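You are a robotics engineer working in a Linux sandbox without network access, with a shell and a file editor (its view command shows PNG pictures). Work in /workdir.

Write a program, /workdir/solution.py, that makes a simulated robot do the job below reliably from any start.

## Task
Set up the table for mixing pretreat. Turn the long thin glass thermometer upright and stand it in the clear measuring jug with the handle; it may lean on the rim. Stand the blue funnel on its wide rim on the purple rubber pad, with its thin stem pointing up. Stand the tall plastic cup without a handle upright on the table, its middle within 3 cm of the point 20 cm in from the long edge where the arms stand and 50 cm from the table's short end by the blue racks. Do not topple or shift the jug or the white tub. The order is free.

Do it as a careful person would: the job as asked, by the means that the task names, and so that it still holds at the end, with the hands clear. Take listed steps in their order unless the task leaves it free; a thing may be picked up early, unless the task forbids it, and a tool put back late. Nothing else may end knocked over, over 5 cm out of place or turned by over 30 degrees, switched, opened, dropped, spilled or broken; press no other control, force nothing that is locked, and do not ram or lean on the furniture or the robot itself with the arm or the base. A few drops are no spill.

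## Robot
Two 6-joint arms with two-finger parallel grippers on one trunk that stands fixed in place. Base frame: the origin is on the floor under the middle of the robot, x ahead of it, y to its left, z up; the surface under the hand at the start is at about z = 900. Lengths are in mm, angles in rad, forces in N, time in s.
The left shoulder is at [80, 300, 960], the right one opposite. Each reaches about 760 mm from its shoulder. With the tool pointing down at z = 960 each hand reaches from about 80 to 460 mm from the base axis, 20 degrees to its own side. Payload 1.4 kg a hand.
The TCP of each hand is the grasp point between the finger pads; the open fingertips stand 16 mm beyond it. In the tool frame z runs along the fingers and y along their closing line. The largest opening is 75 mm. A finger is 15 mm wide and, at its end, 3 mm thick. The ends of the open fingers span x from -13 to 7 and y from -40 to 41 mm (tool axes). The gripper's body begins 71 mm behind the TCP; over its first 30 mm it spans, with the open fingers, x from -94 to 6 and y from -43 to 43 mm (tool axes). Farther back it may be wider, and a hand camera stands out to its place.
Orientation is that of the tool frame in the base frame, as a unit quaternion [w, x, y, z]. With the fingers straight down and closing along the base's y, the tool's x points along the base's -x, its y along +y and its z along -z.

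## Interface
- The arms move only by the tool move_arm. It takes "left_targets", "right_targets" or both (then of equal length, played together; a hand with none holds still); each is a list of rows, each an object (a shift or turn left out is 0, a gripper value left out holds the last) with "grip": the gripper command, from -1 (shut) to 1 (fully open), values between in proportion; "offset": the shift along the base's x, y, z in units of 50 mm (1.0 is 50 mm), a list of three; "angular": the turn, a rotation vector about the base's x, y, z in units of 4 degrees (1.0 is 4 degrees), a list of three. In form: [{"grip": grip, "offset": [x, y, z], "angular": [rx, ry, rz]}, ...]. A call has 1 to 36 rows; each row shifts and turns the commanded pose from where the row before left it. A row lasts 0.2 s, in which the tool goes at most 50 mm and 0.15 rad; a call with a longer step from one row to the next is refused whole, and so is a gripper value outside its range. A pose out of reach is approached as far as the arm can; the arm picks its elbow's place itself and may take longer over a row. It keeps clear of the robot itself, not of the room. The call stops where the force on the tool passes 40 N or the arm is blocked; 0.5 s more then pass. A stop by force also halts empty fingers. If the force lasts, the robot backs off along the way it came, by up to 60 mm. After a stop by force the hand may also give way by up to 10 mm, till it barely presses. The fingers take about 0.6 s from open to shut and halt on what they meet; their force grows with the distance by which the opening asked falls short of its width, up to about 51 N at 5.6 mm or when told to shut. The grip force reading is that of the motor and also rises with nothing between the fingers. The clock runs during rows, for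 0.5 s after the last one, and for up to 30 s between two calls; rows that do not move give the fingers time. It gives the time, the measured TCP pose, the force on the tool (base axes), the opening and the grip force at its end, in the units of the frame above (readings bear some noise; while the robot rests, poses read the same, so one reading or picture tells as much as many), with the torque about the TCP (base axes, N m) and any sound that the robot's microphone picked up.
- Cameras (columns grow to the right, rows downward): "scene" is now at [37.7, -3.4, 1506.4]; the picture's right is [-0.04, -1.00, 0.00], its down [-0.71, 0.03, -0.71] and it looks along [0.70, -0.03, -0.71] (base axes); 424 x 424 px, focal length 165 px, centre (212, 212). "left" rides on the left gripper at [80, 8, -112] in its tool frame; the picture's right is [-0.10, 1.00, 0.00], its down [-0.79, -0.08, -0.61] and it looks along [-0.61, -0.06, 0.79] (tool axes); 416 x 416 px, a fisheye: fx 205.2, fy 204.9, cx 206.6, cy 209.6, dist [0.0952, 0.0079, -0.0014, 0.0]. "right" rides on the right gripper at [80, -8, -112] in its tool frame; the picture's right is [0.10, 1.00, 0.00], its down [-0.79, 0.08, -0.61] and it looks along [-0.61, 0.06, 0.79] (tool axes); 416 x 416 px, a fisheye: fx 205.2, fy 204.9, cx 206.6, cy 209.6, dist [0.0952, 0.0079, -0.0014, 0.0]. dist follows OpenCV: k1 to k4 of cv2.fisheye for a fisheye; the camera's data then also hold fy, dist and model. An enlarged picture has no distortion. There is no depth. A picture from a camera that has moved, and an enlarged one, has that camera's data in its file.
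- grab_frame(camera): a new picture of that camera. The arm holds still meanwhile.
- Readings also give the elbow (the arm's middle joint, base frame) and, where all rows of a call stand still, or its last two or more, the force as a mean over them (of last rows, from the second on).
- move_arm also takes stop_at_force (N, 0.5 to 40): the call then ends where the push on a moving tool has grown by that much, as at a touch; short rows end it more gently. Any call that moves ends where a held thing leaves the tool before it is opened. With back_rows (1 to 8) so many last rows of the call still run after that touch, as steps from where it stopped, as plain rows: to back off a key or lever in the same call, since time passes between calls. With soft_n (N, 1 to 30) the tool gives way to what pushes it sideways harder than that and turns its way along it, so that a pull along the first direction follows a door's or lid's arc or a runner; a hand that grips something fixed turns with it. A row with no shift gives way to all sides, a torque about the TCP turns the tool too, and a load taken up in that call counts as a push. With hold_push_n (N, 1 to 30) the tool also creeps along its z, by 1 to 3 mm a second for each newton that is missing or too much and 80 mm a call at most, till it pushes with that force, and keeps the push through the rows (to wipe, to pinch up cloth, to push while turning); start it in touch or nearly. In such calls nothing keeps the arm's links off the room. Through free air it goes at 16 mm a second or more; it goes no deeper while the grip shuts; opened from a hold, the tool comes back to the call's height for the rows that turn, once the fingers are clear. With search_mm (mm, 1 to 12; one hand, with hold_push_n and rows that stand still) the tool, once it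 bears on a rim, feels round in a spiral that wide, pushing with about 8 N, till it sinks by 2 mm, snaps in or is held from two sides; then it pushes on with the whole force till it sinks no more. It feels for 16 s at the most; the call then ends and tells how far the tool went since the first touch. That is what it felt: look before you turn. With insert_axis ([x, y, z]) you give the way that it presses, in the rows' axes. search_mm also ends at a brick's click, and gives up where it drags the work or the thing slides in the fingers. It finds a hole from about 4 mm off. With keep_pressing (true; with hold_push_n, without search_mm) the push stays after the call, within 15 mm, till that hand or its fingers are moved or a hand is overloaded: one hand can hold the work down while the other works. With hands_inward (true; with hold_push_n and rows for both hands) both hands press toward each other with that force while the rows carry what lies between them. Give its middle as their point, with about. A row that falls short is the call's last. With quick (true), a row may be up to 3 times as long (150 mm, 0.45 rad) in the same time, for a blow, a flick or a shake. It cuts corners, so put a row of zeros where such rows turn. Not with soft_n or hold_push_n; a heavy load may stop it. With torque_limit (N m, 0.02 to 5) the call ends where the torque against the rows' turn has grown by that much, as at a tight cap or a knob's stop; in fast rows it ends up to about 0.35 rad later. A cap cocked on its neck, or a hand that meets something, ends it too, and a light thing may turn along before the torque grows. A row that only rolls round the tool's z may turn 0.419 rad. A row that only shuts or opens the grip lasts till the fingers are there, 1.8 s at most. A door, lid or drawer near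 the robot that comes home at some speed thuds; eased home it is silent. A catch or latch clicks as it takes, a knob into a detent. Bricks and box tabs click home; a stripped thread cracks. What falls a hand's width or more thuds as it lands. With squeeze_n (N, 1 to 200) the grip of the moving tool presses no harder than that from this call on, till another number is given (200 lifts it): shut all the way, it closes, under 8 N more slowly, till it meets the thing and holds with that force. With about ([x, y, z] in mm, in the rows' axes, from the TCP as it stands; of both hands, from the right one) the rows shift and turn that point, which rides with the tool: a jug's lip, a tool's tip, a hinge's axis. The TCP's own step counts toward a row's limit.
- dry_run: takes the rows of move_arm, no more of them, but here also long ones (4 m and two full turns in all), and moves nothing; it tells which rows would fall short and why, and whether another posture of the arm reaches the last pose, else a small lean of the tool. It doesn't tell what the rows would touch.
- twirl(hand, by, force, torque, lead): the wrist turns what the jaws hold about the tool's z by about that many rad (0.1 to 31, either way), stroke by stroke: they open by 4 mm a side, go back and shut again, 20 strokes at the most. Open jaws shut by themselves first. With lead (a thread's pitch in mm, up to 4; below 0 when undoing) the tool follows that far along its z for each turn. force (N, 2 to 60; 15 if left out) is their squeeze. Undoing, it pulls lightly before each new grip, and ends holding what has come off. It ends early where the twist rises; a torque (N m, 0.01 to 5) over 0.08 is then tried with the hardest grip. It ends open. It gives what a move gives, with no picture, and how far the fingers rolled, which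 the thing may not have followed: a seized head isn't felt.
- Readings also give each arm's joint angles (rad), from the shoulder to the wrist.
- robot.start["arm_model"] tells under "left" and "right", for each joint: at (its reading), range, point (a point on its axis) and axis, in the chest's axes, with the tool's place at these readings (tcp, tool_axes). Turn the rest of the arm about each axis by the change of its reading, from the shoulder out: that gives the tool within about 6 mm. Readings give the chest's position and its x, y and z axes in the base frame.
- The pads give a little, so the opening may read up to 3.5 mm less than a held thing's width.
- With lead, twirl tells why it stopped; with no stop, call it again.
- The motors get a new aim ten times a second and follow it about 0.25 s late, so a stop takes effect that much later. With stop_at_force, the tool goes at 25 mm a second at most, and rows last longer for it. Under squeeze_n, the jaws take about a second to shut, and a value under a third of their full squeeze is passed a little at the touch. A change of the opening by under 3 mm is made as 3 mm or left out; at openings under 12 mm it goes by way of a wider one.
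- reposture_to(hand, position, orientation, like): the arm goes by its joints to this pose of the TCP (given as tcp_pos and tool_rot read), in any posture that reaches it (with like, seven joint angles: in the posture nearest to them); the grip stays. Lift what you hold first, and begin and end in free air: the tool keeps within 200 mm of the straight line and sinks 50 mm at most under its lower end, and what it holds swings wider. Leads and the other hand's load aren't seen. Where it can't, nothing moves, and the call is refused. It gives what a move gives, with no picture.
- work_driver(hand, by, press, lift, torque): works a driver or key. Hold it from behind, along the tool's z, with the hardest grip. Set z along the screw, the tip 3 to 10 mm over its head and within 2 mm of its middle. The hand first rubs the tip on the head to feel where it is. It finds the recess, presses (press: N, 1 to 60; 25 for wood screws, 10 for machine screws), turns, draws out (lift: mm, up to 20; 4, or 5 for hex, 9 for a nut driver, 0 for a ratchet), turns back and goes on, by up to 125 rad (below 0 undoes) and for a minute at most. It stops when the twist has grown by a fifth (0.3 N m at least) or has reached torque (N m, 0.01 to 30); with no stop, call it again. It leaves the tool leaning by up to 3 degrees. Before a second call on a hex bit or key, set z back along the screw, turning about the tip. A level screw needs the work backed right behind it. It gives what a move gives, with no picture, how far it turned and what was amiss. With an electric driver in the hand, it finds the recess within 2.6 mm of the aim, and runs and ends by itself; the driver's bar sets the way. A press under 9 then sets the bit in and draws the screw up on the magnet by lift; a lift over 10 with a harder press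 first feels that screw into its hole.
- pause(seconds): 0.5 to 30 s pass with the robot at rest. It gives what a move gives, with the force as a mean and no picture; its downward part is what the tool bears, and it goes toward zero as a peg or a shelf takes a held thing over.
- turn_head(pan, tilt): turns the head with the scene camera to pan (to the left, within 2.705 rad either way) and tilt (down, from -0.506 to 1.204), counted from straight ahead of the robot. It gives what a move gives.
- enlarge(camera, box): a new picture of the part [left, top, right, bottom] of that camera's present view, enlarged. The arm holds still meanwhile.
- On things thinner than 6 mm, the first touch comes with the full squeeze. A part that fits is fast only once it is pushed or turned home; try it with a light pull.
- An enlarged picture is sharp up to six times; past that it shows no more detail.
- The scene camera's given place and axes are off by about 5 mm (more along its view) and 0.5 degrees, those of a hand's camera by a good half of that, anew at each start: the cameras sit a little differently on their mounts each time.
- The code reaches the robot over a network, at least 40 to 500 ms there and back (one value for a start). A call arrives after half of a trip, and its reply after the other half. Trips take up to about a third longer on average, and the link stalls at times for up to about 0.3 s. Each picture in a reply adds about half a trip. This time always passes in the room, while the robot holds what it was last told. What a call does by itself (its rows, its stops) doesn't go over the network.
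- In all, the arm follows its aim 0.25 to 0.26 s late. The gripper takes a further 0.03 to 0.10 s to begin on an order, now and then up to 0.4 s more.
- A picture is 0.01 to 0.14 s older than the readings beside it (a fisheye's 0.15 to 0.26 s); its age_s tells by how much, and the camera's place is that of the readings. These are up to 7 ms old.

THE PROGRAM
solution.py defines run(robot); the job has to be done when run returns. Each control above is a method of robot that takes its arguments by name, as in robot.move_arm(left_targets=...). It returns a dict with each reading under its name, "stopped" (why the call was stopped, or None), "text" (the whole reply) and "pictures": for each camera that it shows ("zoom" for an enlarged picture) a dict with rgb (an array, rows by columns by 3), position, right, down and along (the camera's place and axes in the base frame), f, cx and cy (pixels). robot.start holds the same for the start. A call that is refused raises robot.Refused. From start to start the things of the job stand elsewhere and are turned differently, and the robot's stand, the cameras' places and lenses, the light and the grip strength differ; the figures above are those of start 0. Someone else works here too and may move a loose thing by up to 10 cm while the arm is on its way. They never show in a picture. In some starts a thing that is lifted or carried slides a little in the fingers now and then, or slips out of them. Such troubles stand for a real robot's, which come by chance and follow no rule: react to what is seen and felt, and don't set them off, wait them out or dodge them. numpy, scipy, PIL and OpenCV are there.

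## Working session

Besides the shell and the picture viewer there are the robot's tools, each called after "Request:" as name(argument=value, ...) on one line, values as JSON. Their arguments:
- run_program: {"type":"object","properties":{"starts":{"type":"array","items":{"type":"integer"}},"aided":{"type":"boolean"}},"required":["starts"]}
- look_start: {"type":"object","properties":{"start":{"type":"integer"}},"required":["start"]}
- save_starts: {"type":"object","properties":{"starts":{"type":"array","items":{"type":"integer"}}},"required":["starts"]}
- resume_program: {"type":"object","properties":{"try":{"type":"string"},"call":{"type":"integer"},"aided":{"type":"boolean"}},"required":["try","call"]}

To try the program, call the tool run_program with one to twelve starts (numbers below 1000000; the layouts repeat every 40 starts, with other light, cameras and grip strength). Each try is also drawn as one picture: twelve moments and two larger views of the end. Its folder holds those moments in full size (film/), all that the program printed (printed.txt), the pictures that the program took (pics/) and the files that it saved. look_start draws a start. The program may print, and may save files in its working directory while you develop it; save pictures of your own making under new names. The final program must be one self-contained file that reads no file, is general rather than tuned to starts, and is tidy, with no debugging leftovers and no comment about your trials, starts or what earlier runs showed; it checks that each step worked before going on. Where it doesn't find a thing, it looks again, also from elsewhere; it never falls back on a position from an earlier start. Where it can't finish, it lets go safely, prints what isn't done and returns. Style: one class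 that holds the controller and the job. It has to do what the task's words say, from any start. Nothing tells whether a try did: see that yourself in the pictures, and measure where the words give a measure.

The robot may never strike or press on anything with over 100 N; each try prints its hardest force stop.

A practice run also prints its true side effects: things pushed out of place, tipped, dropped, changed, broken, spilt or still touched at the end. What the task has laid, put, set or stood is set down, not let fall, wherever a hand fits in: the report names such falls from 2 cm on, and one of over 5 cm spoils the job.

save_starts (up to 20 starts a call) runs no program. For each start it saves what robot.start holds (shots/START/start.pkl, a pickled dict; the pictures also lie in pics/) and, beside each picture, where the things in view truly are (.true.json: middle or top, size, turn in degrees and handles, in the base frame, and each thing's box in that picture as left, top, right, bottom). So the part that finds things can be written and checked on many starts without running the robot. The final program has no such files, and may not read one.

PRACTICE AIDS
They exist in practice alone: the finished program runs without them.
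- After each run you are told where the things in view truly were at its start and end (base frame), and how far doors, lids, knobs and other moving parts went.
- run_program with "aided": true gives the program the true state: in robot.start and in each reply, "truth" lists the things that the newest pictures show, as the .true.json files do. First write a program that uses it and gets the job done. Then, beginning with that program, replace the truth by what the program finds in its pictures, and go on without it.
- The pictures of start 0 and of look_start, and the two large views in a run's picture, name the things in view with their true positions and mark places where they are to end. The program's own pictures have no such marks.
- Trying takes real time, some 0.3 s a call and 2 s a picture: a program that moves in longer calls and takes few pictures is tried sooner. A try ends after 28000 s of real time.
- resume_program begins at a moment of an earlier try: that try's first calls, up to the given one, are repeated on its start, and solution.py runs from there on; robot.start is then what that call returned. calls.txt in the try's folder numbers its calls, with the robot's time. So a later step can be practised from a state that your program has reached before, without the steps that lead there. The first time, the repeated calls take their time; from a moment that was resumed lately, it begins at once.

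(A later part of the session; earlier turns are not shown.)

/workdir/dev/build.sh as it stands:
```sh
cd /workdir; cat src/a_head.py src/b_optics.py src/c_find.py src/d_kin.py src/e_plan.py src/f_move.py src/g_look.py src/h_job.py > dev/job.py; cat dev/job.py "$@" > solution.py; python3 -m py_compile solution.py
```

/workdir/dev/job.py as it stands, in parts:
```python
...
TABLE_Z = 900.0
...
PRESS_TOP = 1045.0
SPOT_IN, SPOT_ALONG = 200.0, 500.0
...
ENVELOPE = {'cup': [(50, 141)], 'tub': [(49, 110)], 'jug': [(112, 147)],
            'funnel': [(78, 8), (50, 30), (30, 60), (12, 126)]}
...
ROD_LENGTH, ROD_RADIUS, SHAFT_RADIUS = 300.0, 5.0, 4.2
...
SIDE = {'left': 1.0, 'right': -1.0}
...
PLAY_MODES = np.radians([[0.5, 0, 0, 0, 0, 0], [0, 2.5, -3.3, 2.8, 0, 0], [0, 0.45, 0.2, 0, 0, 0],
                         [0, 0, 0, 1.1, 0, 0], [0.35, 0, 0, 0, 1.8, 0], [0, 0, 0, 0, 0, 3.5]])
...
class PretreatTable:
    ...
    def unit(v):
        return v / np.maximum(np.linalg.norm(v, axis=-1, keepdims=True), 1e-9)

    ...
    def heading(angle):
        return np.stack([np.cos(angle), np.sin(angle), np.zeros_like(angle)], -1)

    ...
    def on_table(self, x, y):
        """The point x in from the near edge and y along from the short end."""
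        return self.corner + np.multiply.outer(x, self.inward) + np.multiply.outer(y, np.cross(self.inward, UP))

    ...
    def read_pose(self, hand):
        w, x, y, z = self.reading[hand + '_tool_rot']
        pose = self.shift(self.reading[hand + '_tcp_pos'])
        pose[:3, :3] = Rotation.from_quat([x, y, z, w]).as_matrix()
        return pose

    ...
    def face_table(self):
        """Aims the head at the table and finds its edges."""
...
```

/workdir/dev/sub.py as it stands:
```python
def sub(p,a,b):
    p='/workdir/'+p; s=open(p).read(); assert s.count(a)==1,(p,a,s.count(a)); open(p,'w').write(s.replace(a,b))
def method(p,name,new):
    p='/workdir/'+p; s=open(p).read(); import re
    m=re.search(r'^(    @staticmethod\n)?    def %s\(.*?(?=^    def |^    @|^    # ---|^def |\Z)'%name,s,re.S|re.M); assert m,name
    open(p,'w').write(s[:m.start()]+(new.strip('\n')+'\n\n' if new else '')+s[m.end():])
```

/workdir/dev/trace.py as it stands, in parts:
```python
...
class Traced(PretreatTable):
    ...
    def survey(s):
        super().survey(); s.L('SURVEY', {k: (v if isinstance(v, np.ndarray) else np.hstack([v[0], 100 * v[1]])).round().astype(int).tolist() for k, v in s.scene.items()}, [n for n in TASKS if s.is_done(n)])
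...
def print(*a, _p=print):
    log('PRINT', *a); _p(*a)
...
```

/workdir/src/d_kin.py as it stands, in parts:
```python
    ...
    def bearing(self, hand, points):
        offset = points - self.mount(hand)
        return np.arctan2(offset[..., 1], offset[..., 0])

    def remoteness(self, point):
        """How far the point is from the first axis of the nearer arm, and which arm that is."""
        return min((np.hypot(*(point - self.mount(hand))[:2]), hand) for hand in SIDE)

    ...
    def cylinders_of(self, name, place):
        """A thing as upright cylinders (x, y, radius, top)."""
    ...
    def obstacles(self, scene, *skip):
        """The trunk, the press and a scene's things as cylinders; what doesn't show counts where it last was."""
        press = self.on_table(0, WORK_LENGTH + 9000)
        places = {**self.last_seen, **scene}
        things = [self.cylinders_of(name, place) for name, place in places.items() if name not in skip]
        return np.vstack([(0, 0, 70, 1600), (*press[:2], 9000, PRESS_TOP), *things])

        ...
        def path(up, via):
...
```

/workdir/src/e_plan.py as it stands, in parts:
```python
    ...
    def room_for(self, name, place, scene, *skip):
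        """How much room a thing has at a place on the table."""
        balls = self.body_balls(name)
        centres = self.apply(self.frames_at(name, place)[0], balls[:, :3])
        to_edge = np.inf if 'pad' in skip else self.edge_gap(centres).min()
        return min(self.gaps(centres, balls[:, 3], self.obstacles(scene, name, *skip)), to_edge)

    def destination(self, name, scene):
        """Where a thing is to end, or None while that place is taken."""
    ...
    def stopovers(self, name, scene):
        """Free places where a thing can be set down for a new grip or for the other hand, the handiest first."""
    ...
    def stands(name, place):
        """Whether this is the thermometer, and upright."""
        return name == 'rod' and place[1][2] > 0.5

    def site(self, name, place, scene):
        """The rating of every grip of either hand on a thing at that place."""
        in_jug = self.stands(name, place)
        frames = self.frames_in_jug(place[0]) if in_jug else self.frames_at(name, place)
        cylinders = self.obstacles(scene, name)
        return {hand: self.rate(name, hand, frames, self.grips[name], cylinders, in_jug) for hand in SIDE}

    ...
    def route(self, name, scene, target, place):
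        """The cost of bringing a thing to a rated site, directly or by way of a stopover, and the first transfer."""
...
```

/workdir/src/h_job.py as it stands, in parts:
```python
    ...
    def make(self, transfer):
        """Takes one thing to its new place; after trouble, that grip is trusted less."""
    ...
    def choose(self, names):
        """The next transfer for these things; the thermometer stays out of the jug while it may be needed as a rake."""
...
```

```bash
cd /workdir && sh dev/build.sh && awk 'length>120' solution.py; grep -n -i "trace\|debug\|pickle\|open(\|trial\|start [0-9]" solution.py; python3 -m pyflakes solution.py 2>&1 | head; wc -l solution.py; cp solution.py clean_051.py; rm -rf src_bak_051; cp -r src src_bak_051
```

```text
170:    def trace(self, view, points, tangents):
207:        pixels, normals = self.trace(view, points, tangents)
241:            traces = [self.trace(*part) for part in parts]
242:            found = [self.nearest_edges(part[0], *trace, width) for part, trace in zip(parts, traces)]
244:            pixels, normals = (np.vstack(column) for column in zip(*traces))
254:        seen = [max(self.in_sight(part[0], trace[0]).sum(), 12) for part, trace in zip(parts, traces)]
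python3.13: No module named pyflakes
1842 solution.py
```

Request:
run_program(starts=[5000,5001,5002,5003,5004,5005,5006,5007,5008,5009,5010,5011])

```text
start 5000: the program ran to its end; ended at 208 s after 119 calls; force stops 0; side effects: none; picture: runs/051_start5000/film.png
truly, at the start (base frame, mm): lab thermometer middle [449.0, -94.0, 905.0], turned -45.0 degrees; measuring jug middle [621.0, -336.0, 972.0], turned -3.0 degrees; funnel middle [686.0, -15.0, 962.0], turned -116.0 degrees; rubber pad middle [500.0, 301.0, 906.0], turned 146.0 degrees; plastic cup middle [677.0, 376.0, 970.0], turned -126.0 degrees; white table far end top [680.0, -20.0, 900.0], turned 0.0 degrees; white ink tub middle [963.0, 170.0, 954.0], turned -148.0 degrees; sleeve hoop middle [427.0, -604.0, 989.0], turned -16.0 degrees; sleeve hoop middle [443.0, -610.0, 974.0], turned 0.0 degrees; bar clamp middle [322.0, -804.0, 791.0], turned 0.0 degrees; sleeve platen middle [473.0, -809.0, 941.0], turned 0.0 degrees
truly, at the end (base frame, mm): lab thermometer middle [562.0, -332.0, 1023.0], turned 179.0 degrees; measuring jug middle [621.0, -336.0, 972.0], turned -3.0 degrees; funnel middle [491.0, 289.0, 974.0], turned -80.0 degrees; rubber pad middle [500.0, 301.0, 906.0], turned 146.0 degrees; plastic cup middle [488.0, -1.0, 970.0], turned -163.0 degrees; white table far end top [680.0, -20.0, 900.0], turned 0.0 degrees; white ink tub middle [963.0, 170.0, 954.0], turned -148.0 degrees; sleeve hoop middle [427.0, -604.0, 989.0], turned -16.0 degrees; bar clamp middle [322.0, -804.0, 791.0], turned 0.0 degrees; sleeve hoop middle [443.0, -610.0, 974.0], turned 0.0 degrees
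truly, parts that move: second cuff lock turns from 0 (shut) to 100 (open) degrees: -1 at the start, -1 to -1 on the way, -1 at the end
The table is set.

start 5001: the program ran to its end; ended at 203 s after 120 calls; force stops 0; side effects: none; picture: runs/051_start5001/film.png
truly, at the start (base frame, mm): lab thermometer middle [433.0, -57.0, 905.0], turned -91.0 degrees; measuring jug middle [575.0, -323.0, 972.0], turned -55.0 degrees; funnel middle [743.0, 10.0, 962.0], turned 103.0 degrees; rubber pad middle [491.0, 287.0, 906.0], turned -82.0 degrees; plastic cup middle [678.0, 287.0, 970.0], turned 92.0 degrees; white table far end top [780.0, -120.0, 900.0], turned 0.0 degrees; white ink tub middle [951.0, 19.0, 954.0], turned 156.0 degrees
truly, at the end (base frame, mm): lab thermometer middle [516.0, -314.0, 1053.0], turned -173.0 degrees; measuring jug middle [575.0, -323.0, 972.0], turned -55.0 degrees; funnel middle [490.0, 286.0, 974.0], turned 133.0 degrees; rubber pad middle [491.0, 287.0, 906.0], turned -82.0 degrees; plastic cup middle [606.0, -101.0, 970.0], turned 73.0 degrees; white table far end top [780.0, -120.0, 900.0], turned 0.0 degrees; white ink tub middle [951.0, 19.0, 954.0], turned 156.0 degrees
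The table is set.

start 5002: the program ran to its end; ended at 493 s after 241 calls; force stops 0; side effects: none; picture: runs/051_start5002/film.png
truly, at the start (base frame, mm): lab thermometer middle [666.0, -251.0, 905.0], turned 178.0 degrees; measuring jug middle [452.0, -507.0, 972.0], turned -53.0 degrees; funnel middle [681.0, -100.0, 962.0], turned 97.0 degrees; rubber pad middle [541.0, 85.0, 906.0], turned 104.0 degrees; plastic cup middle [815.0, 185.0, 970.0], turned 56.0 degrees; white table far end top [680.0, -220.0, 900.0], turned 0.0 degrees; white ink tub middle [920.0, -127.0, 954.0], turned 86.0 degrees; sleeve hoop middle [427.0, -804.0, 989.0], turned -16.0 degrees; sleeve hoop middle [443.0, -810.0, 974.0], turned 0.0 degrees
truly, at the end (base frame, mm): lab thermometer middle [392.0, -498.0, 1053.0], turned -171.0 degrees; measuring jug middle [452.0, -507.0, 972.0], turned -53.0 degrees; funnel middle [537.0, 94.0, 974.0], turned 142.0 degrees; rubber pad middle [541.0, 85.0, 906.0], turned 104.0 degrees; plastic cup middle [502.0, -199.0, 970.0], turned 97.0 degrees; white table far end top [680.0, -220.0, 900.0], turned 0.0 degrees; white ink tub middle [920.0, -127.0, 954.0], turned 86.0 degrees
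The table is set.

start 5003: the program ran to its end; ended at 198 s after 119 calls; force stops 0; side effects: none; picture: runs/051_start5003/film.png
truly, at the start (base frame, mm): lab thermometer middle [425.0, 23.0, 905.0], turned 78.0 degrees; measuring jug middle [374.0, -219.0, 972.0], turned 7.0 degrees; funnel middle [583.0, 103.0, 962.0], turned 93.0 degrees; rubber pad middle [425.0, 329.0, 906.0], turned -111.0 degrees; plastic cup middle [669.0, 311.0, 970.0], turned -103.0 degrees; white table far end top [680.0, 80.0, 900.0], turned 0.0 degrees; white ink tub middle [803.0, 178.0, 954.0], turned 50.0 degrees; sleeve hoop middle [427.0, -504.0, 989.0], turned -16.0 degrees; sleeve hoop middle [443.0, -510.0, 974.0], turned 0.0 degrees; bar clamp middle [322.0, -704.0, 791.0], turned 0.0 degrees; sleeve platen middle [473.0, -709.0, 941.0], turned 0.0 degrees; clamp jaw middle [259.0, -704.0, 774.0], slid to 0.5 (shut 0.0, open -105.0)
truly, at the end (base frame, mm): lab thermometer middle [325.0, -183.0, 1053.0], turned 136.0 degrees; measuring jug middle [375.0, -219.0, 972.0], turned 8.0 degrees; funnel middle [422.0, 331.0, 974.0], turned 118.0 degrees; rubber pad middle [425.0, 329.0, 906.0], turned -111.0 degrees; plastic cup middle [499.0, 87.0, 970.0], turned -129.0 degrees; white ink tub middle [803.0, 178.0, 954.0], turned 50.0 degrees; bar clamp middle [322.0, -704.0, 791.0], turned 0.0 degrees; sleeve hoop middle [427.0, -504.0, 989.0], turned -16.0 degrees; sleeve hoop middle [443.0, -510.0, 974.0], turned 0.0 degrees
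truly, parts that move: clamp jaw slides from 0 (shut) to -105 (open) mm: 0.5 at the start, 0.5 to 0.5 on the way, 0.5 at the end
The table is set.

start 5004: the program ran to its end; ended at 249 s after 123 calls; force stops 0; side effects: none; picture: runs/051_start5004/film.png
truly, at the start (base frame, mm): lab thermometer middle [401.0, 24.0, 905.0], turned -41.0 degrees; measuring jug middle [418.0, -301.0, 972.0], turned 174.0 degrees; funnel middle [724.0, 66.0, 962.0], turned -31.0 degrees; rubber pad middle [550.0, 225.0, 906.0], turned -104.0 degrees; plastic cup middle [717.0, 353.0, 970.0], turned -21.0 degrees; white table far end top [680.0, -20.0, 900.0], turned 0.0 degrees; white ink tub middle [800.0, 221.0, 954.0], turned 170.0 degrees; sleeve hoop middle [427.0, -604.0, 989.0], turned -16.0 degrees; sleeve hoop middle [443.0, -610.0, 974.0], turned 0.0 degrees; bar clamp middle [322.0, -804.0, 791.0], turned 0.0 degrees; sleeve platen middle [473.0, -809.0, 941.0], turned 0.0 degrees
truly, at the end (base frame, mm): lab thermometer middle [398.0, -340.0, 1053.0], turned -127.0 degrees; measuring jug middle [418.0, -301.0, 972.0], turned 174.0 degrees; funnel middle [562.0, 216.0, 974.0], turned -21.0 degrees; rubber pad middle [550.0, 225.0, 906.0], turned -104.0 degrees; plastic cup middle [507.0, -2.0, 970.0], turned -52.0 degrees; white table far end top [680.0, -20.0, 900.0], turned 0.0 degrees; white ink tub middle [800.0, 221.0, 954.0], turned 170.0 degrees; sleeve hoop middle [427.0, -604.0, 989.0], turned -16.0 degrees; bar clamp middle [322.0, -804.0, 791.0], turned 0.0 degrees; sleeve hoop middle [443.0, -610.0, 974.0], turned 0.0 degrees
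Moving the rod: the right hand does not see the rod where it was
The table is set.

start 5005: the program ran to its end; ended at 242 s after 145 calls; force stops 0; side effects: none; picture: runs/051_start5005/film.png
truly, at the start (base frame, mm): lab thermometer middle [418.0, -108.0, 905.0], turned 126.0 degrees; measuring jug middle [482.0, -472.0, 972.0], turned -61.0 degrees; funnel middle [616.0, -36.0, 962.0], turned 59.0 degrees; rubber pad middle [471.0, 150.0, 906.0], turned -93.0 degrees; plastic cup middle [651.0, 136.0, 970.0], turned -76.0 degrees; white table far end top [730.0, -270.0, 900.0], turned 0.0 degrees; white ink tub middle [823.0, 131.0, 954.0], turned -24.0 degrees
truly, at the end (base frame, mm): lab thermometer middle [434.0, -422.0, 1053.0], turned 140.0 degrees; measuring jug middle [482.0, -472.0, 972.0], turned -61.0 degrees; funnel middle [475.0, 161.0, 974.0], turned 79.0 degrees; rubber pad middle [471.0, 150.0, 906.0], turned -93.0 degrees; plastic cup middle [554.0, -251.0, 970.0], turned -115.0 degrees; white ink tub middle [823.0, 131.0, 954.0], turned -24.0 degrees
The table is set.

start 5006: the program ran to its end; ended at 265 s after 152 calls; force stops 0; side effects: none; picture: runs/051_start5006/film.png
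truly, at the start (base frame, mm): lab thermometer middle [596.0, -27.0, 905.0], turned 74.0 degrees; measuring jug middle [588.0, -383.0, 972.0], turned 30.0 degrees; funnel middle [749.0, -37.0, 962.0], turned -91.0 degrees; rubber pad middle [523.0, 258.0, 906.0], turned -151.0 degrees; plastic cup middle [692.0, 328.0, 970.0], turned -132.0 degrees; white table far end top [830.0, -70.0, 900.0], turned 0.0 degrees; white ink tub middle [991.0, 206.0, 954.0], turned 52.0 degrees; sleeve hoop middle [577.0, -654.0, 989.0], turned -16.0 degrees; sleeve hoop middle [593.0, -660.0, 974.0], turned 0.0 degrees
truly, at the end (base frame, mm): lab thermometer middle [575.0, -338.0, 1053.0], turned 83.0 degrees; measuring jug middle [588.0, -383.0, 972.0], turned 30.0 degrees; funnel middle [527.0, 253.0, 974.0], turned -71.0 degrees; rubber pad middle [523.0, 258.0, 906.0], turned -151.0 degrees; plastic cup middle [662.0, -44.0, 970.0], turned -153.0 degrees; white ink tub middle [991.0, 206.0, 954.0], turned 52.0 degrees
The table is set.

start 5007: the program ran to its end; ended at 242 s after 142 calls; force stops 0; side effects: none; picture: runs/051_start5007/film.png
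truly, at the start (base frame, mm): lab thermometer middle [446.0, 36.0, 905.0], turned 100.0 degrees; measuring jug middle [455.0, -291.0, 972.0], turned 15.0 degrees; funnel middle [656.0, -71.0, 962.0], turned 132.0 degrees; rubber pad middle [453.0, 295.0, 906.0], turned -178.0 degrees; plastic cup middle [612.0, 260.0, 970.0], turned -65.0 degrees; white table far end top [730.0, 30.0, 900.0], turned 0.0 degrees; white ink tub middle [846.0, 202.0, 954.0], turned -139.0 degrees; sleeve hoop middle [477.0, -554.0, 989.0], turned -16.0 degrees; sleeve hoop middle [493.0, -560.0, 974.0], turned 0.0 degrees; bar clamp middle [372.0, -754.0, 791.0], turned 0.0 degrees; clamp jaw middle [309.0, -754.0, 774.0], slid to 0.5 (shut 0.0, open -105.0); sleeve platen middle [523.0, -759.0, 941.0], turned 0.0 degrees
truly, at the end (base frame, mm): lab thermometer middle [398.0, -306.0, 1023.0], turned -166.0 degrees; measuring jug middle [455.0, -291.0, 972.0], turned 14.0 degrees; funnel middle [440.0, 288.0, 974.0], turned 163.0 degrees; rubber pad middle [453.0, 295.0, 906.0], turned -179.0 degrees; plastic cup middle [552.0, 42.0, 970.0], turned -100.0 degrees; white table far end top [730.0, 30.0, 900.0], turned 0.0 degrees; white ink tub middle [846.0, 202.0, 954.0], turned -139.0 degrees; bar clamp middle [372.0, -754.0, 791.0], turned 0.0 degrees; sleeve hoop middle [477.0, -554.0, 989.0], turned -16.0 degrees
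truly, parts that move: clamp jaw slides from 0 (shut) to -105 (open) mm: 0.5 at the start, 0.5 to 0.5 on the way, 0.5 at the end
The table is set.

start 5008: the program ran to its end; ended at 203 s after 118 calls; force stops 0; side effects: none; picture: runs/051_start5008/film.png
truly, at the start (base frame, mm): lab thermometer middle [436.0, 44.0, 905.0], turned -96.0 degrees; measuring jug middle [476.0, -279.0, 972.0], turned 24.0 degrees; funnel middle [592.0, 67.0, 962.0], turned -132.0 degrees; rubber pad middle [468.0, 299.0, 906.0], turned -88.0 degrees; plastic cup middle [691.0, 306.0, 970.0], turned -5.0 degrees; white table far end top [680.0, -20.0, 900.0], turned 0.0 degrees; white ink tub middle [826.0, 200.0, 954.0], turned 177.0 degrees; sleeve hoop middle [427.0, -604.0, 989.0], turned -16.0 degrees; sleeve hoop middle [443.0, -610.0, 974.0], turned 0.0 degrees; bar clamp middle [322.0, -804.0, 791.0], turned 0.0 degrees; sleeve platen middle [473.0, -809.0, 941.0], turned 0.0 degrees
truly, at the end (base frame, mm): lab thermometer middle [427.0, -247.0, 1053.0], turned 131.0 degrees; measuring jug middle [476.0, -279.0, 972.0], turned 24.0 degrees; funnel middle [467.0, 282.0, 974.0], turned -106.0 degrees; rubber pad middle [468.0, 299.0, 906.0], turned -88.0 degrees; plastic cup middle [516.0, -2.0, 970.0], turned -38.0 degrees; white table far end top [680.0, -20.0, 900.0], turned 0.0 degrees; white ink tub middle [826.0, 200.0, 954.0], turned 177.0 degrees; sleeve hoop middle [427.0, -604.0, 989.0], turned -16.0 degrees; bar clamp middle [322.0, -804.0, 791.0], turned 0.0 degrees; sleeve hoop middle [443.0, -610.0, 974.0], turned 0.0 degrees
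The table is set.

start 5009: the program ran to its end; ended at 256 s after 156 calls; force stops 0; side effects: none; picture: runs/051_start5009/film.png
truly, at the start (base frame, mm): lab thermometer middle [470.0, 1.0, 905.0], turned -102.0 degrees; measuring jug middle [481.0, -322.0, 972.0], turned -30.0 degrees; funnel middle [599.0, 7.0, 962.0], turned 96.0 degrees; rubber pad middle [501.0, 227.0, 906.0], turned 18.0 degrees; plastic cup middle [715.0, 173.0, 970.0], turned -13.0 degrees; white table far end top [730.0, -170.0, 900.0], turned 0.0 degrees; white ink tub middle [933.0, 44.0, 954.0], turned 141.0 degrees
truly, at the end (base frame, mm): lab thermometer middle [477.0, -277.0, 1029.0], turned 65.0 degrees; measuring jug middle [481.0, -322.0, 972.0], turned -29.0 degrees; funnel middle [487.0, 229.0, 974.0], turned 117.0 degrees; rubber pad middle [501.0, 227.0, 906.0], turned 18.0 degrees; plastic cup middle [715.0, 173.0, 970.0], turned -13.0 degrees; white table far end top [730.0, -170.0, 900.0], turned 0.0 degrees; white ink tub middle [933.0, 44.0, 954.0], turned 141.0 degrees
Moving the rod: the right hand does not see the rod where it was
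Not done: the cup does not stand on its spot

start 5010: the program ran to its end; ended at 574 s after 306 calls; force stops 0; side effects: none; picture: runs/051_start5010/film.png
truly, at the start (base frame, mm): lab thermometer middle [523.0, -5.0, 905.0], turned -102.0 degrees; measuring jug middle [549.0, -348.0, 972.0], turned 50.0 degrees; funnel middle [680.0, 41.0, 962.0], turned -13.0 degrees; rubber pad middle [542.0, 270.0, 906.0], turned 46.0 degrees; plastic cup middle [697.0, 187.0, 970.0], turned -107.0 degrees; white table far end top [830.0, -70.0, 900.0], turned 0.0 degrees; white ink tub middle [955.0, 176.0, 954.0], turned 102.0 degrees
truly, at the end (base frame, mm): lab thermometer middle [488.0, -365.0, 1053.0], turned -158.0 degrees; measuring jug middle [549.0, -348.0, 972.0], turned 50.0 degrees; funnel middle [553.0, 268.0, 974.0], turned 9.0 degrees; rubber pad middle [542.0, 270.0, 906.0], turned 46.0 degrees; plastic cup middle [643.0, -59.0, 970.0], turned -165.0 degrees; white table far end top [830.0, -70.0, 900.0], turned 0.0 degrees; white ink tub middle [955.0, 176.0, 954.0], turned 102.0 degrees
Moving the rod: the left arm stopped: stopped in row 11 (left hand): the held thing left the tool; the commanded pose is now the measured one
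The table is set.

start 5011: the program ran to its end; ended at 281 s after 160 calls; force stops 0; side effects: none; picture: runs/051_start5011/film.png
truly, at the start (base frame, mm): lab thermometer middle [431.0, 5.0, 905.0], turned 88.0 degrees; measuring jug middle [377.0, -337.0, 972.0], turned 18.0 degrees; funnel middle [597.0, -20.0, 962.0], turned 96.0 degrees; rubber pad middle [397.0, 258.0, 906.0], turned 79.0 degrees; plastic cup middle [643.0, 285.0, 970.0], turned -94.0 degrees; white table far end top [680.0, -20.0, 900.0], turned 0.0 degrees; white ink tub middle [687.0, 140.0, 954.0], turned 62.0 degrees; sleeve hoop middle [427.0, -604.0, 989.0], turned -16.0 degrees; sleeve hoop middle [443.0, -610.0, 974.0], turned 0.0 degrees; bar clamp middle [322.0, -804.0, 791.0], turned 0.0 degrees; sleeve platen middle [473.0, -809.0, 941.0], turned 0.0 degrees
truly, at the end (base frame, mm): lab thermometer middle [324.0, -379.0, 1053.0], turned -130.0 degrees; measuring jug middle [377.0, -337.0, 972.0], turned 18.0 degrees; funnel middle [396.0, 260.0, 974.0], turned 119.0 degrees; rubber pad middle [397.0, 258.0, 906.0], turned 79.0 degrees; plastic cup middle [504.0, -10.0, 970.0], turned -121.0 degrees; white ink tub middle [687.0, 140.0, 954.0], turned 62.0 degrees; sleeve hoop middle [427.0, -604.0, 989.0], turned -16.0 degrees; bar clamp middle [322.0, -804.0, 791.0], turned 0.0 degrees; sleeve hoop middle [443.0, -610.0, 974.0], turned 0.0 degrees
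Moving the rod: the right hand does not see the rod where it was
The table is set.
```

View /workdir/runs/051_start5009/film.png

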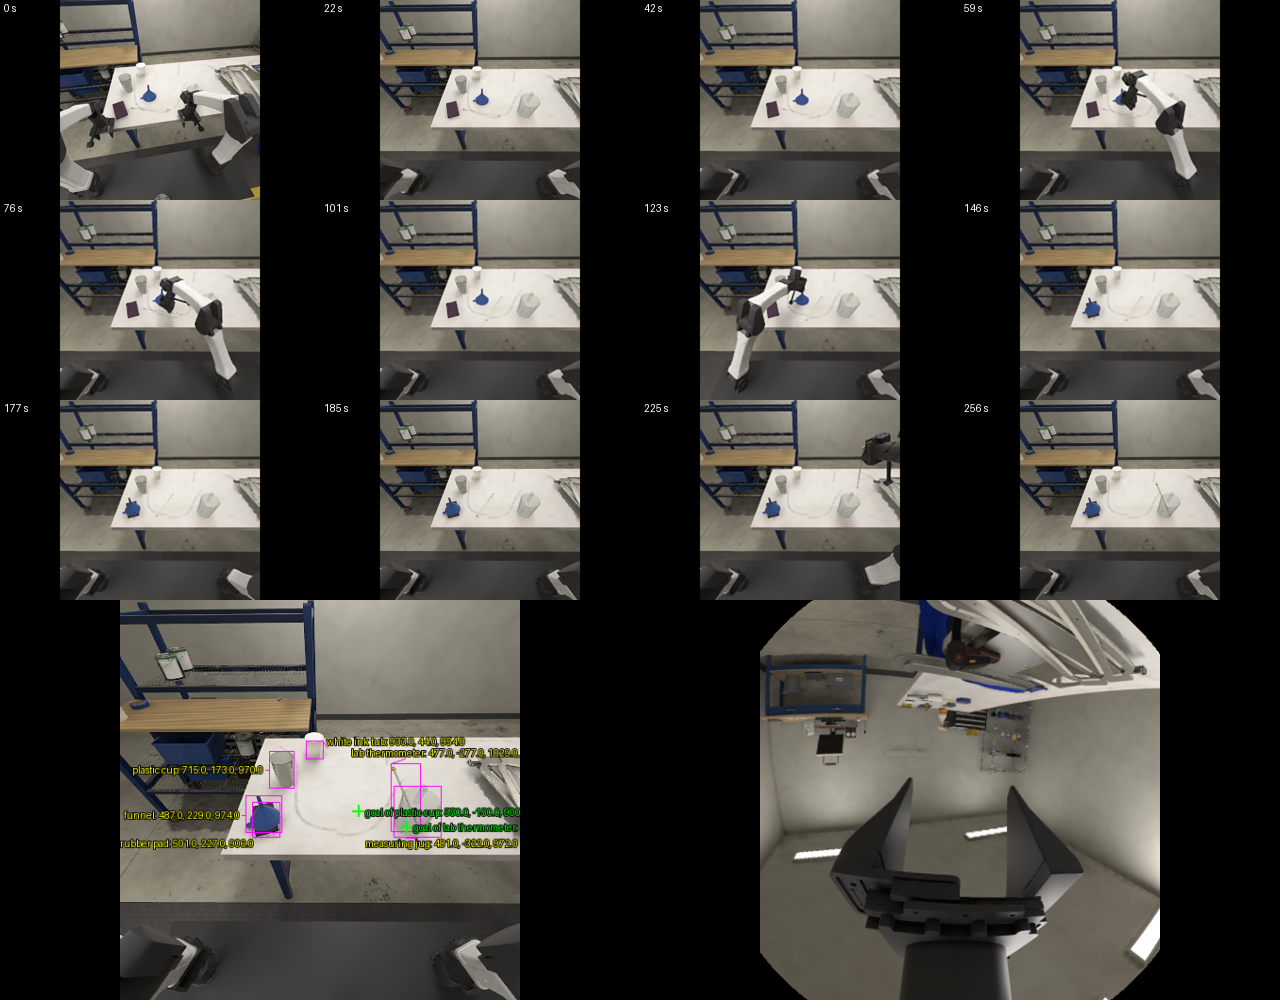

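```bash
cd /workdir && cat runs/051_start5009/calls.txt | awk '{printf "%s:%s:%s ", $1,$2,substr($4,1,4)}'; echo; ls runs/051_start5009/pics | grep png | tr '\n' ' '; sed -n 1,108p src/e_plan.py | sed -n '28,108p'
```

```text
1:1.4:move 2:2.6:move 3:8.8:move 4:9.8:repo 5:11.6:move 6:12.8:move 7:19.4:move 8:20.4:repo 9:21.6:turn 10:21.7:grab 11:21.9:enla 12:22.1:enla 13:22.3:enla 14:26.3:move 15:26.4:grab 16:31.1:move 17:31.9:repo 18:36.0:move 19:36.2:grab 20:40.8:move 21:41.6:repo 22:41.7:enla 23:41.9:enla 24:42.1:enla 25:52.0:move 26:58.9:move 27:59.0:grab 28:60.5:move 29:61.3:move 30:61.5:grab 31:63.4:move 32:64.2:move 33:65.2:move 34:66.8:move 35:68.1:move 36:69.4:move 37:70.6:move 38:70.7:grab 39:74.2:move 40:75.8:move 41:84.4:move 42:85.7:move 43:87.1:move 44:88.3:move 45:90.0:move 46:91.1:move 47:92.3:move 48:94.1:move 49:101.2:move 50:102.0:repo 51:102.1:enla 52:102.3:enla 53:102.5:enla 54:107.2:move 55:112.8:move 56:112.9:grab 57:115.5:move 58:115.6:grab 59:117.5:move 60:118.4:move 61:123.0:move 62:125.1:move 63:125.9:move 64:126.0:grab 65:129.5:move 66:129.7:grab 67:131.6:move 68:133.2:move 69:134.2:move 70:135.5:move 71:137.1:move 72:141.3:move 73:142.2:repo 74:142.3:enla 75:142.4:enla 76:142.6:enla 77:146.0:move 78:153.8:move 79:155.5:move 80:155.6:grab 81:157.3:move 82:157.4:grab 83:159.1:move 84:159.9:move 85:161.8:move 86:163.4:move 87:164.9:move 88:165.1:grab 89:166.4:move 90:167.4:move 91:169.0:move 92:176.8:move 93:179.0:move 94:179.8:repo 95:179.9:enla 96:180.1:enla 97:180.3:enla 98:181.9:enla 99:183.4:turn 100:183.5:grab 101:183.7:enla 102:185.1:turn 103:185.2:grab 104:185.4:enla 105:185.6:enla 106:185.7:enla 107:185.9:enla 108:186.1:enla 109:186.3:enla 110:186.4:enla 111:186.6:enla 112:186.8:enla 113:187.0:enla 114:190.5:move 115:198.3:move 116:200.1:move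 117:200.2:grab 118:202.0:move 119:202.8:move 120:202.9:grab 121:204.8:move 122:206.6:move 123:207.8:move 124:209.1:move 125:210.7:move 126:210.8:grab 127:214.5:move 128:216.2:move 129:224.8:move 130:226.6:move 131:226.7:enla 132:226.9:enla 133:228.2:move 134:228.3:enla 135:232.8:move 136:234.4:move 137:235.7:move 138:237.1:move 139:238.1:move 140:238.2:enla 141:239.4:move 142:240.6:move 143:241.6:move 144:242.6:move 145:243.5:move 146:244.7:move 147:245.7:move 148:247.1:move 149:249.2:move 150:252.6:move 151:253.4:repo 152:253.6:enla 153:253.7:enla 154:253.9:enla 155:255.5:enla 156:255.7:enla 
000_left.png 000_right.png 000_scene.png 012_scene.png 013_zoom.png 014_zoom.png 015_zoom.png 017_left.png 022_right.png 027_zoom.png 028_zoom.png 029_zoom.png 034_right.png 037_right.png 047_right.png 064_zoom.png 065_zoom.png 066_zoom.png 070_left.png 073_left.png 080_left.png 083_left.png 092_zoom.png 093_zoom.png 094_zoom.png 100_right.png 102_right.png 109_right.png 117_zoom.png 118_zoom.png 119_zoom.png 120_zoom.png 122_scene.png 123_zoom.png 125_scene.png 126_zoom.png 127_zoom.png 128_zoom.png 129_zoom.png 130_zoom.png 131_zoom.png 132_zoom.png 133_zoom.png 134_zoom.png 135_zoom.png 140_right.png 143_right.png 150_right.png 156_zoom.png 157_zoom.png 159_zoom.png 166_zoom.png 179_zoom.png 180_zoom.png 181_zoom.png 182_zoom.png 183_zoom.png         for at, tilt, lean, flip in itertools.product(*choices):
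            sine, cosine = np.sin(np.radians(tilt)), np.cos(np.radians(tilt))
            beyond = 16 - (ROD_RADIUS - 0.5 - 6.5 * abs(cosine)) / sine
            pose = (self.shift([at, 0, 0]) @ self.turn(0, np.radians(lean)) @ self.turn(2, flip)
                    @ self.facing(tilt) @ self.shift([0, 0, -beyond]))
            yield pose, ((tilt - 90) / 25) ** 2 + abs(lean) / 6 + ((at - 190) / 75) ** 2

    def frames_at(self, name, place):
        """The frames that a thing can be given at a place on the table; a turned thing can face any way."""
        if name == 'rod':
            return (self.shift(place[0]) @ self.turn(2, np.arctan2(place[1][1], place[1][0])))[None]
        return self.shift(place) @ self.turn(2, np.radians(np.arange(-120.0, 121.0, 5.0)))

    def frames_in_jug(self, jug):
        """The frames of the thermometer standing in the jug, leaning a little toward the nearest part of the rim."""
        toward, spin = (a.ravel() for a in np.meshgrid(np.arange(8) * np.pi / 4, np.arange(24) * np.pi / 12))
        return (self.shift(jug + JUG_FLOOR * UP) @ self.turn(2, toward) @ self.shift([ROD_OFF_MIDDLE, 0, 0])
                @ self.turn(1, ROD_LEAN - np.pi / 2) @ self.turn(0, spin))

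    def approach(self, name, hand, pose):
        """Where the open hand waits before it takes a thing at that pose, and where it goes after letting go."""
        if name == 'cup':
            return self.shift(28 * UP) @ pose @ self.shift([0, 0, -14])
        if name == 'funnel':
            return self.shift(6 * UP) @ pose @ self.shift([0, 0, -42])
        return self.drawn_back(hand, pose, 40, 10)

    def lifted(self, name, hand, pose):
        return self.drawn_back(hand, pose, CARRY_LIFT[name], 0.4 * CARRY_LIFT[name])

    def key_poses(self, name, hand, frames, grips, in_jug):
        """The tool at a thing, with the fingers withdrawn from it, and with the thing lifted."""
        at = frames @ grips
        if in_jug:
            inward = -ROD_OFF_MIDDLE * self.unit(frames[..., :3, 0] * [1, 1, 0])
            return at, at @ self.shift([0, 0, -85]), self.shift(inward + OVER_JUG * UP) @ at
        return at, self.approach(name, hand, at), self.lifted(name, hand, at)

    def effort(self, hand, q, cylinders, opening):
        """The cost of each series of postures (q by step, series and joint); inf where the arm lacks reach or room."""
        costs, reached = np.full(q.shape[1], np.inf), ~np.isnan(q).any((0, 2))
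        q = q[:, reached]
        gap = self.clearance(hand, q, cylinders, opening).min(0)
        strain = self.strain(q).max(0).sum(-1)
        twist = np.maximum(0.8 - q[0, :, 2], 0) + q[0, :, 4] ** 2 + 0.1 * q[0, :, 5] ** 2
        costs[reached] = np.where(gap > 6, (np.maximum(30 - gap, 0) / 12) ** 2 + strain + twist, np.inf)
        return costs

    def rate(self, name, hand, frames, grips, cylinders, in_jug=False):
        """For each grip, the cost of using it in the best of the frames (inf if in none), and that frame."""
        costs = np.full((len(grips), len(frames)), np.inf)
        g, f = np.nonzero(~np.isnan(self.joints_for(hand, frames @ grips[:, None])[..., 0]))
        q = np.stack([self.joints_for(hand, pose) for pose in self.key_poses(name, hand, frames[f], grips[g], in_jug)])
        costs[g, f] = self.effort(hand, q, cylinders, OPENING[name])
        return costs.min(1), frames[costs.argmin(1)]

    # ------------------------------------------------------------------ planning
    # A transfer names a thing, a hand, a grip, the thing's frames 'from' and 'to', and its new place.
    # A place is a foot on the table; for the thermometer and the pad it is a point and a direction.

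    def room_for(self, name, place, scene, *skip):
        """How much room a thing has at a place on the table."""
        balls = self.body_balls(name)
        centres = self.apply(self.frames_at(name, place)[0], balls[:, :3])
        to_edge = np.inf if 'pad' in skip else self.edge_gap(centres).min()
        return min(self.gaps(centres, balls[:, 3], self.obstacles(scene, name, *skip)), to_edge)

    def destination(self, name, scene):
        """Where a thing is to end, or None while that place is taken."""
        if name == 'rod':
            return (scene['jug'], UP) if 'jug' in scene else None
        if name == 'funnel':
            free = 'pad' in scene and self.room_for(name, scene['pad'][0], scene, 'pad') > 0
            return scene['pad'][0] if free else None
        spot = self.on_table(SPOT_IN, SPOT_ALONG)
        nearby = [spot] + list(spot + 12 * self.heading(np.arange(8) * np.pi / 4))
        return next((place for place in nearby if self.room_for(name, place, scene) > 10), None)

    def stopovers(self, name, scene):
        """Free places where a thing can be set down for a new grip or for the other hand, the handiest first."""
        if name == 'rod':
```

```bash
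cd /workdir && cat > dev/t53.py <<'E'
exec(open('dev/t42.py').read().split("def one")[0])
import itertools
J=make(9); J.scene['funnel']=np.array([492,220,912.]); print({k:np.hstack(v) for k,v in J.scene.items()})
J.handle=J.true_handle
for lean in (0,0.2,0.56):
  for play in (0,-1.5,1.5):
    J.play={h:play*PLAY_MODES[1] for h in SIDE}
    way=J.unit(np.array([0.42*lean,0.9*lean,np.sqrt(1-lean**2)])); J.scene['rod']=(J.scene['jug'],way)
    d=J.destination('cup',J.scene)
    if d is None: print(lean,play,'no dest'); continue
    src=J.site('cup',J.scene['cup'],J.scene); tg=J.site('cup',d,J.scene)
    print(lean,play,'dest',d,'src',{h:src[h][0].min().round(1) for h in SIDE},'tgt',{h:tg[h][0].min().round(1) for h in SIDE},'route %.1f'%J.route('cup',J.scene,tg,d)[0])
E
python3 dev/t53.py; grep -n "def find_standing_rod" -A22 src/c_find.py; grep -n "def find_handle" -A18 src/c_find.py
```

```text
{'cup': array([715., 173., 900.]), 'funnel': array([492., 220., 912.]), 'jug': array([ 468. , -314.5,  900. ]), 'tub': array([933.,  44., 900.]), 'pad': array([501. , 227. , 912. ,   1. ,   0.3,   0. ]), 'rod': array([501.2, 147.7, 905. ,  -0.2,  -1. ,   0. ])}
0 0 dest [ 550. -150.  900.] src {'left': np.float64(0.0), 'right': np.float64(inf)} tgt {'left': np.float64(0.0), 'right': np.float64(0.0)} route 1.0
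0 -1.5 dest [ 550. -150.  900.] src {'left': np.float64(0.0), 'right': np.float64(inf)} tgt {'left': np.float64(0.0), 'right': np.float64(0.0)} route 1.0
0 1.5 dest [ 550. -150.  900.] src {'left': np.float64(0.0), 'right': np.float64(inf)} tgt {'left': np.float64(0.0), 'right': np.float64(0.0)} route 1.0
0.2 0 dest [ 550. -150.  900.] src {'left': np.float64(0.0), 'right': np.float64(inf)} tgt {'left': np.float64(0.0), 'right': np.float64(0.0)} route 1.0
0.2 -1.5 dest [ 550. -150.  900.] src {'left': np.float64(0.0), 'right': np.float64(inf)} tgt {'left': np.float64(0.0), 'right': np.float64(0.0)} route 1.0
0.2 1.5 dest [ 550. -150.  900.] src {'left': np.float64(0.0), 'right': np.float64(inf)} tgt {'left': np.float64(0.0), 'right': np.float64(0.0)} route 1.0
0.56 0 dest [ 558.5 -141.5  900. ] src {'left': np.float64(0.0), 'right': np.float64(inf)} tgt {'left': np.float64(0.0), 'right': np.float64(0.1)} route 1.0
0.56 -1.5 dest [ 558.5 -141.5  900. ] src {'left': np.float64(0.0), 'right': np.float64(inf)} tgt {'left': np.float64(0.0), 'right': np.float64(0.1)} route 1.0
0.56 1.5 dest [ 558.5 -141.5  900. ] src {'left': np.float64(0.0), 'right': np.float64(inf)} tgt {'left': np.float64(0.0), 'right': np.float64(0.1)} route 1.0
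198:    def find_standing_rod(self, view, jug):
199-        """The lower end of the thermometer and its direction, where its shaft runs from its collar into the jug."""
200-        floor = jug + [(x, y, 10) for x in range(-48, 49, 2) for y in range(-48, 49, 2) if np.hypot(x, y) < 49]
201-        best = MIN_MERIT['rod'], None
202-        for (_, pixels), side in itertools.product(self.patches(view, 'yellow')[:3], (-1, 1)):
203-            ray = self.ray(view, pixels.mean(0))
204-            nearest = (floor - view['eye']) @ ray
205-            spare = (COLLAR_AT - 5) ** 2 - np.sum((floor - view['eye']) ** 2, 1) + nearest ** 2
206-            ways = self.unit(view['eye'] + np.outer(nearest + side * np.sqrt(np.maximum(spare, 0)), ray) - floor)
207-            fits = (spare > 0) & (ways[:, 2] > 0.75) & (np.hypot(*(floor + ways * 135 / ways[:, 2:] - jug).T[:2]) < 68)
208-            if fits.any():
209-                ends, ways = floor[fits, None], ways[fits, None]
210-                across = SHAFT_RADIUS * self.unit(np.cross(ways, view['eye'] - ends))
211-                axis = ends + np.arange(5, COLLAR_AT - 20, 5)[:, None] * ways
212-                points = np.hstack([axis + across, axis - across])
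213-                merits = self.support(view, points, ways + 0 * points, 0.9)
214-                if merits.max() > best[0]:
215-                    best = merits.max(), (ends[merits.argmax(), 0], ways[merits.argmax(), 0])
216-        return best[1]
217-
218-    def fit_marks(self, view, marks, spread, doubt, bulb='red'):
219-        """Adjusts parameters till bulb and collar, which marks(x) gives, are where the picture shows them.
220-
131:    def find_handle(self, view, jug):
132-        """The ways that the jug's handle may point, by the dark strip that it makes."""
133-        ways = self.heading(np.radians(np.arange(0.0, 360.0, 2.0)))
134-        strips = jug + np.linspace(95, 98, 14)[:, None] * ways[:, None] + np.outer(np.linspace(38, 120, 14), UP)
135-        across = self.unit(np.cross(strips - view['eye'], UP))
136-        side_on = (across * ways[:, None]).sum(-1, keepdims=True) ** 2
137-        half = np.sqrt(7 ** 2 * side_on + 12 ** 2 * (1 - side_on))
138-        light = np.log(view['rgb'].mean(-1))
139-        outside, inside = (np.array([self.sample(light, self.project(view, strips + side * (half + step) * across))
140-                                     for side in (1, -1)]) for step in (1.4, -1.4))
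141-        merits = np.clip(outside - inside, -0.03, 0.05).mean(-1).min(0)
142-        return ways[2::5][merits.reshape(-1, 5).max(1) > merits.max() - 0.012]
143-
144-    def find_funnel(self, view, pad):
145-        """The foot of the funnel where it stands on its rim, on the table or on the pad."""
146-        for _, pixels in self.patches(view, 'blue'):
147-            middle = self.cast(view, pixels.mean(0), TABLE_Z + 25)
148-            area = len(pixels) * (np.linalg.norm(middle - view['eye']) / view['focal'][0]) ** 2
149-            if self.edge_gap(middle) > 0 and 3000 < area < 16000:
```

```bash
cd /workdir && cat > dev/exp_9.py <<'E'

_run = run
def job(s):
    s.aim = {h: s.read_pose(h) for h in SIDE}
    s.face_table(); s.survey()
    spot = s.on_table(SPOT_IN, SPOT_ALONG)
    print({k: np.hstack(v).round(2).tolist() for k, v in s.scene.items()})
    print('spot', spot, 'room', [round(s.room_for('cup', p, s.scene), 1) for p in [spot] + list(spot + 12 * s.heading(np.arange(8) * np.pi / 4))], s.destination('cup', s.scene))
def run(robot): _run(robot, job)
E
sh dev/build.sh dev/trace.py dev/exp_9.py
```

```text
(no output)
```

Request:
resume_program(try="051_start5009", call=151)

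```text
start 5009: the program ran to its end; ended at 257 s after 9 calls; force stops 0; side effects: none; picture: runs/052_start5009/film.png
truly, at the start (base frame, mm): lab thermometer middle [470.0, 1.0, 905.0], turned -102.0 degrees; measuring jug middle [481.0, -322.0, 972.0], turned -30.0 degrees; funnel middle [599.0, 7.0, 962.0], turned 96.0 degrees; rubber pad middle [501.0, 227.0, 906.0], turned 18.0 degrees; plastic cup middle [715.0, 173.0, 970.0], turned -13.0 degrees; white table far end top [730.0, -170.0, 900.0], turned 0.0 degrees; white ink tub middle [933.0, 44.0, 954.0], turned 141.0 degrees
truly, at the end (base frame, mm): lab thermometer middle [477.0, -277.0, 1029.0], turned 65.0 degrees; measuring jug middle [481.0, -322.0, 972.0], turned -29.0 degrees; funnel middle [487.0, 229.0, 974.0], turned 117.0 degrees; rubber pad middle [501.0, 227.0, 906.0], turned 18.0 degrees; plastic cup middle [715.0, 173.0, 970.0], turned -13.0 degrees; white table far end top [730.0, -170.0, 900.0], turned 0.0 degrees; white ink tub middle [933.0, 44.0, 954.0], turned 141.0 degrees
{'pad': [510.31, 214.5, 912.0, 0.94, 0.34, 0.0], 'funnel': [505.52, 210.9, 912.0], 'cup': [725.08, 162.39, 900.0], 'jug': [480.71, -322.35, 900.0], 'tub': [944.66, 34.17, 900.0], 'rod': [480.71, -322.35, 900.0, 0.03, 0.53, 0.85]}
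spot [ 562.4 -163.1  900. ] room [np.float64(-3.4), np.float64(2.3), np.float64(8.0), np.float64(7.4), np.float64(0.8), np.float64(-8.4), np.float64(-14.8), np.float64(-14.0), np.float64(-6.8)] None
```

```bash
cd /workdir && cat > dev/t54.py <<'E'
exec(open('dev/t42.py').read().split("def one")[0])
o=[]
for s in range(40):
    J=make(s); v=J.on_table(200,500)-J.scene['jug']; o.append((round(np.linalg.norm(v)),s,round(np.degrees(np.arccos(J.unit(v)@J.unit(J.true_handle.mean(0))))),round(np.linalg.norm(J.scene['pad'][0]-J.scene['jug']))))
print(sorted(o))
E
python3 dev/t54.py; grep -n "cylinders_of\|cylinders\[" src/*.py
```

```text
[(184, 9, 94, 543), (187, 37, 35, 590), (213, 1, 136, 603), (213, 21, 108, 563), (216, 31, 138, 602), (222, 5, 131, 609), (224, 22, 137, 635), (231, 17, 18, 531), (232, 30, 78, 559), (235, 36, 90, 577), (248, 26, 172, 523), (257, 32, 49, 659), (261, 35, 98, 647), (262, 34, 89, 496), (263, 27, 168, 475), (266, 19, 130, 580), (269, 39, 162, 521), (288, 8, 58, 584), (289, 28, 104, 656), (291, 15, 51, 618), (293, 23, 92, 626), (293, 29, 72, 655), (297, 13, 132, 565), (297, 25, 24, 569), (298, 20, 143, 656), (300, 2, 132, 588), (306, 38, 159, 622), (310, 4, 97, 541), (322, 33, 18, 582), (329, 10, 20, 630), (333, 24, 118, 660), (338, 18, 92, 627), (339, 12, 104, 455), (349, 6, 48, 651), (350, 3, 59, 554), (352, 0, 111, 645), (352, 14, 71, 496), (356, 16, 104, 630), (362, 7, 57, 590), (368, 11, 50, 601)]
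src/d_kin.py:83:    def cylinders_of(self, name, place):
src/d_kin.py:100:        things = [self.cylinders_of(name, place) for name, place in places.items() if name not in skip]
src/d_kin.py:115:        beside = np.hypot(centres[..., :1] - cylinders[:, 0], centres[..., 1:2] - cylinders[:, 1]) - cylinders[:, 2]
src/d_kin.py:116:        above = centres[..., 2:] - cylinders[:, 3]
src/h_job.py:35:            widened = self.cylinders_of(name, self.scene[name]) + [0, 0, margin, 0]
```

```bash
cd /workdir && python3 - <<'E'
import sys; sys.path.insert(0,'dev')
from sub import *
method('src/d_kin.py','cylinders_of','''    def cylinders_of(self, name, place):
        """A thing as upright cylinders (x, y, radius, bottom, top); a leaning thermometer overhangs to any side."""
        if name == 'pad':
            return np.array([(*(place[0] + k * place[1])[:2], 54, 0, place[0][2]) for k in (-42, 0, 42)])
        if self.stands(name, place):
            tiers = (105, 0), (115 + 35 * np.hypot(*place[1][:2]), TABLE_Z + 200)
            return np.array([(*place[0][:2], radius, bottom, TABLE_Z + ROD_LENGTH + 5) for radius, bottom in tiers])
        if name == 'rod':
            return np.array([(*(place[0] + k * place[1])[:2], 14, 0, TABLE_Z + 13) for k in np.linspace(8, 292, 11)])
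        if name == 'jug' and self.handle is not None:
            return np.array([(*(place + k * way)[:2], radius, 0, place[2] + 147)
                             for k, radius in JUG_PARTS for way in self.handle])
        return np.array([(*place[:2], radius, 0, place[2] + top) for radius, top in ENVELOPE[name]])
''')
sub('src/d_kin.py',"np.vstack([(0, 0, 70, 1600), (*press[:2], 9000, PRESS_TOP), *things])","np.vstack([(0, 0, 70, 0, 1600), (*press[:2], 9000, 0, PRESS_TOP), *things])")
sub('src/d_kin.py',"""        above = centres[..., 2:] - cylinders[:, 3]
        distance = np.hypot(np.maximum(beside, 0), np.maximum(above, 0)) + np.minimum(np.maximum(beside, above), 0)
""","""        beyond = np.maximum(cylinders[:, 3] - centres[..., 2:], centres[..., 2:] - cylinders[:, 4])
        distance = np.hypot(np.maximum(beside, 0), np.maximum(beyond, 0)) + np.minimum(np.maximum(beside, beyond), 0)
""")
sub('src/h_job.py',"+ [0, 0, margin, 0]","+ [0, 0, margin, 0, 0]")
E
sh dev/build.sh dev/trace.py; cat > dev/t55.py <<'E'
exec(open('dev/t42.py').read().split("def one")[0])
import itertools
def one(s):
    J=make(s); o=[]; rng=np.random.default_rng(s)
    J.scene['funnel']=J.scene['pad'][0]; jug=J.scene['jug']; cup=J.scene['cup']; spot=J.on_table(200,500)
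    D,h=J.remoteness(cup)
    if D>695: cup=cup-(D-695)*J.heading(J.bearing(h,cup))
    if J.room_for('cup',cup,J.scene)<5: cup=next(J.stopovers('cup',J.scene))
    for off in (0,10):
        J.handle=None; J.scene['cup']=cup; J.scene['jug']=jug+off*J.unit(spot-jug); J.scene['rod']=(J.scene['jug'],np.array([0.62,0,0.78]))
        J.play={h:rng.normal(size=6)@PLAY_MODES for h in SIDE}; names=('cup',); t=''
        for k in range(5):
            m=J.choose(names)
            if m is None: t+='STUCK'; break
            n=m['name']; dest=J.destination(n,J.scene); final=dest is not None and np.allclose(np.hstack(dest),np.hstack(m['place']))
            t+='%s%s%s %.0f '%(n[0],m['hand'][0],'' if final else '*',m['cost']); J.scene[n]=m['place']
            if final: names=tuple(x for x in names if x!=n)
            elif n not in names: names+=(n,)
            if not names: t+='off %.0f'%np.linalg.norm(J.scene['cup']-spot); break
        J.scene['funnel']=J.scene['pad'][0]; o.append(t)
    return '%d '%s+' | '.join(o)
if __name__=='__main__':
    with Pool(2) as p:
        for r in p.imap(one,list(map(int,sys.argv[1:])) or range(40)): print(r,flush=True)
E
time python3 dev/t55.py 9 37 1 21 31 5 22 17 30 36 26 32
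```

```text
9 cl 1 off 0 | cl 1 off 0
37 cl* 4 cr 0 off 0 | cl* 4 cr 0 off 0
1 cl 1 off 0 | cl 1 off 0
21 cl 0 off 0 | cl 0 off 0
31 cl 0 off 0 | cl 0 off 0
5 cl* 0 cr 0 off 0 | cl* 0 cr 0 off 0
22 cl* 4 cr 0 off 0 | cl* 4 cr 0 off 0
17 cl 4 off 0 | cl 4 off 0
30 cl 7 off 0 | cl 7 off 0
36 cl 1 off 0 | cl 1 off 0
26 cl* 7 cr 0 off 0 | cl 4 off 0
32 cl 0 off 0 | cl 0 off 0
real	0m3.542s
user	0m4.972s
sys	0m0.474s
```

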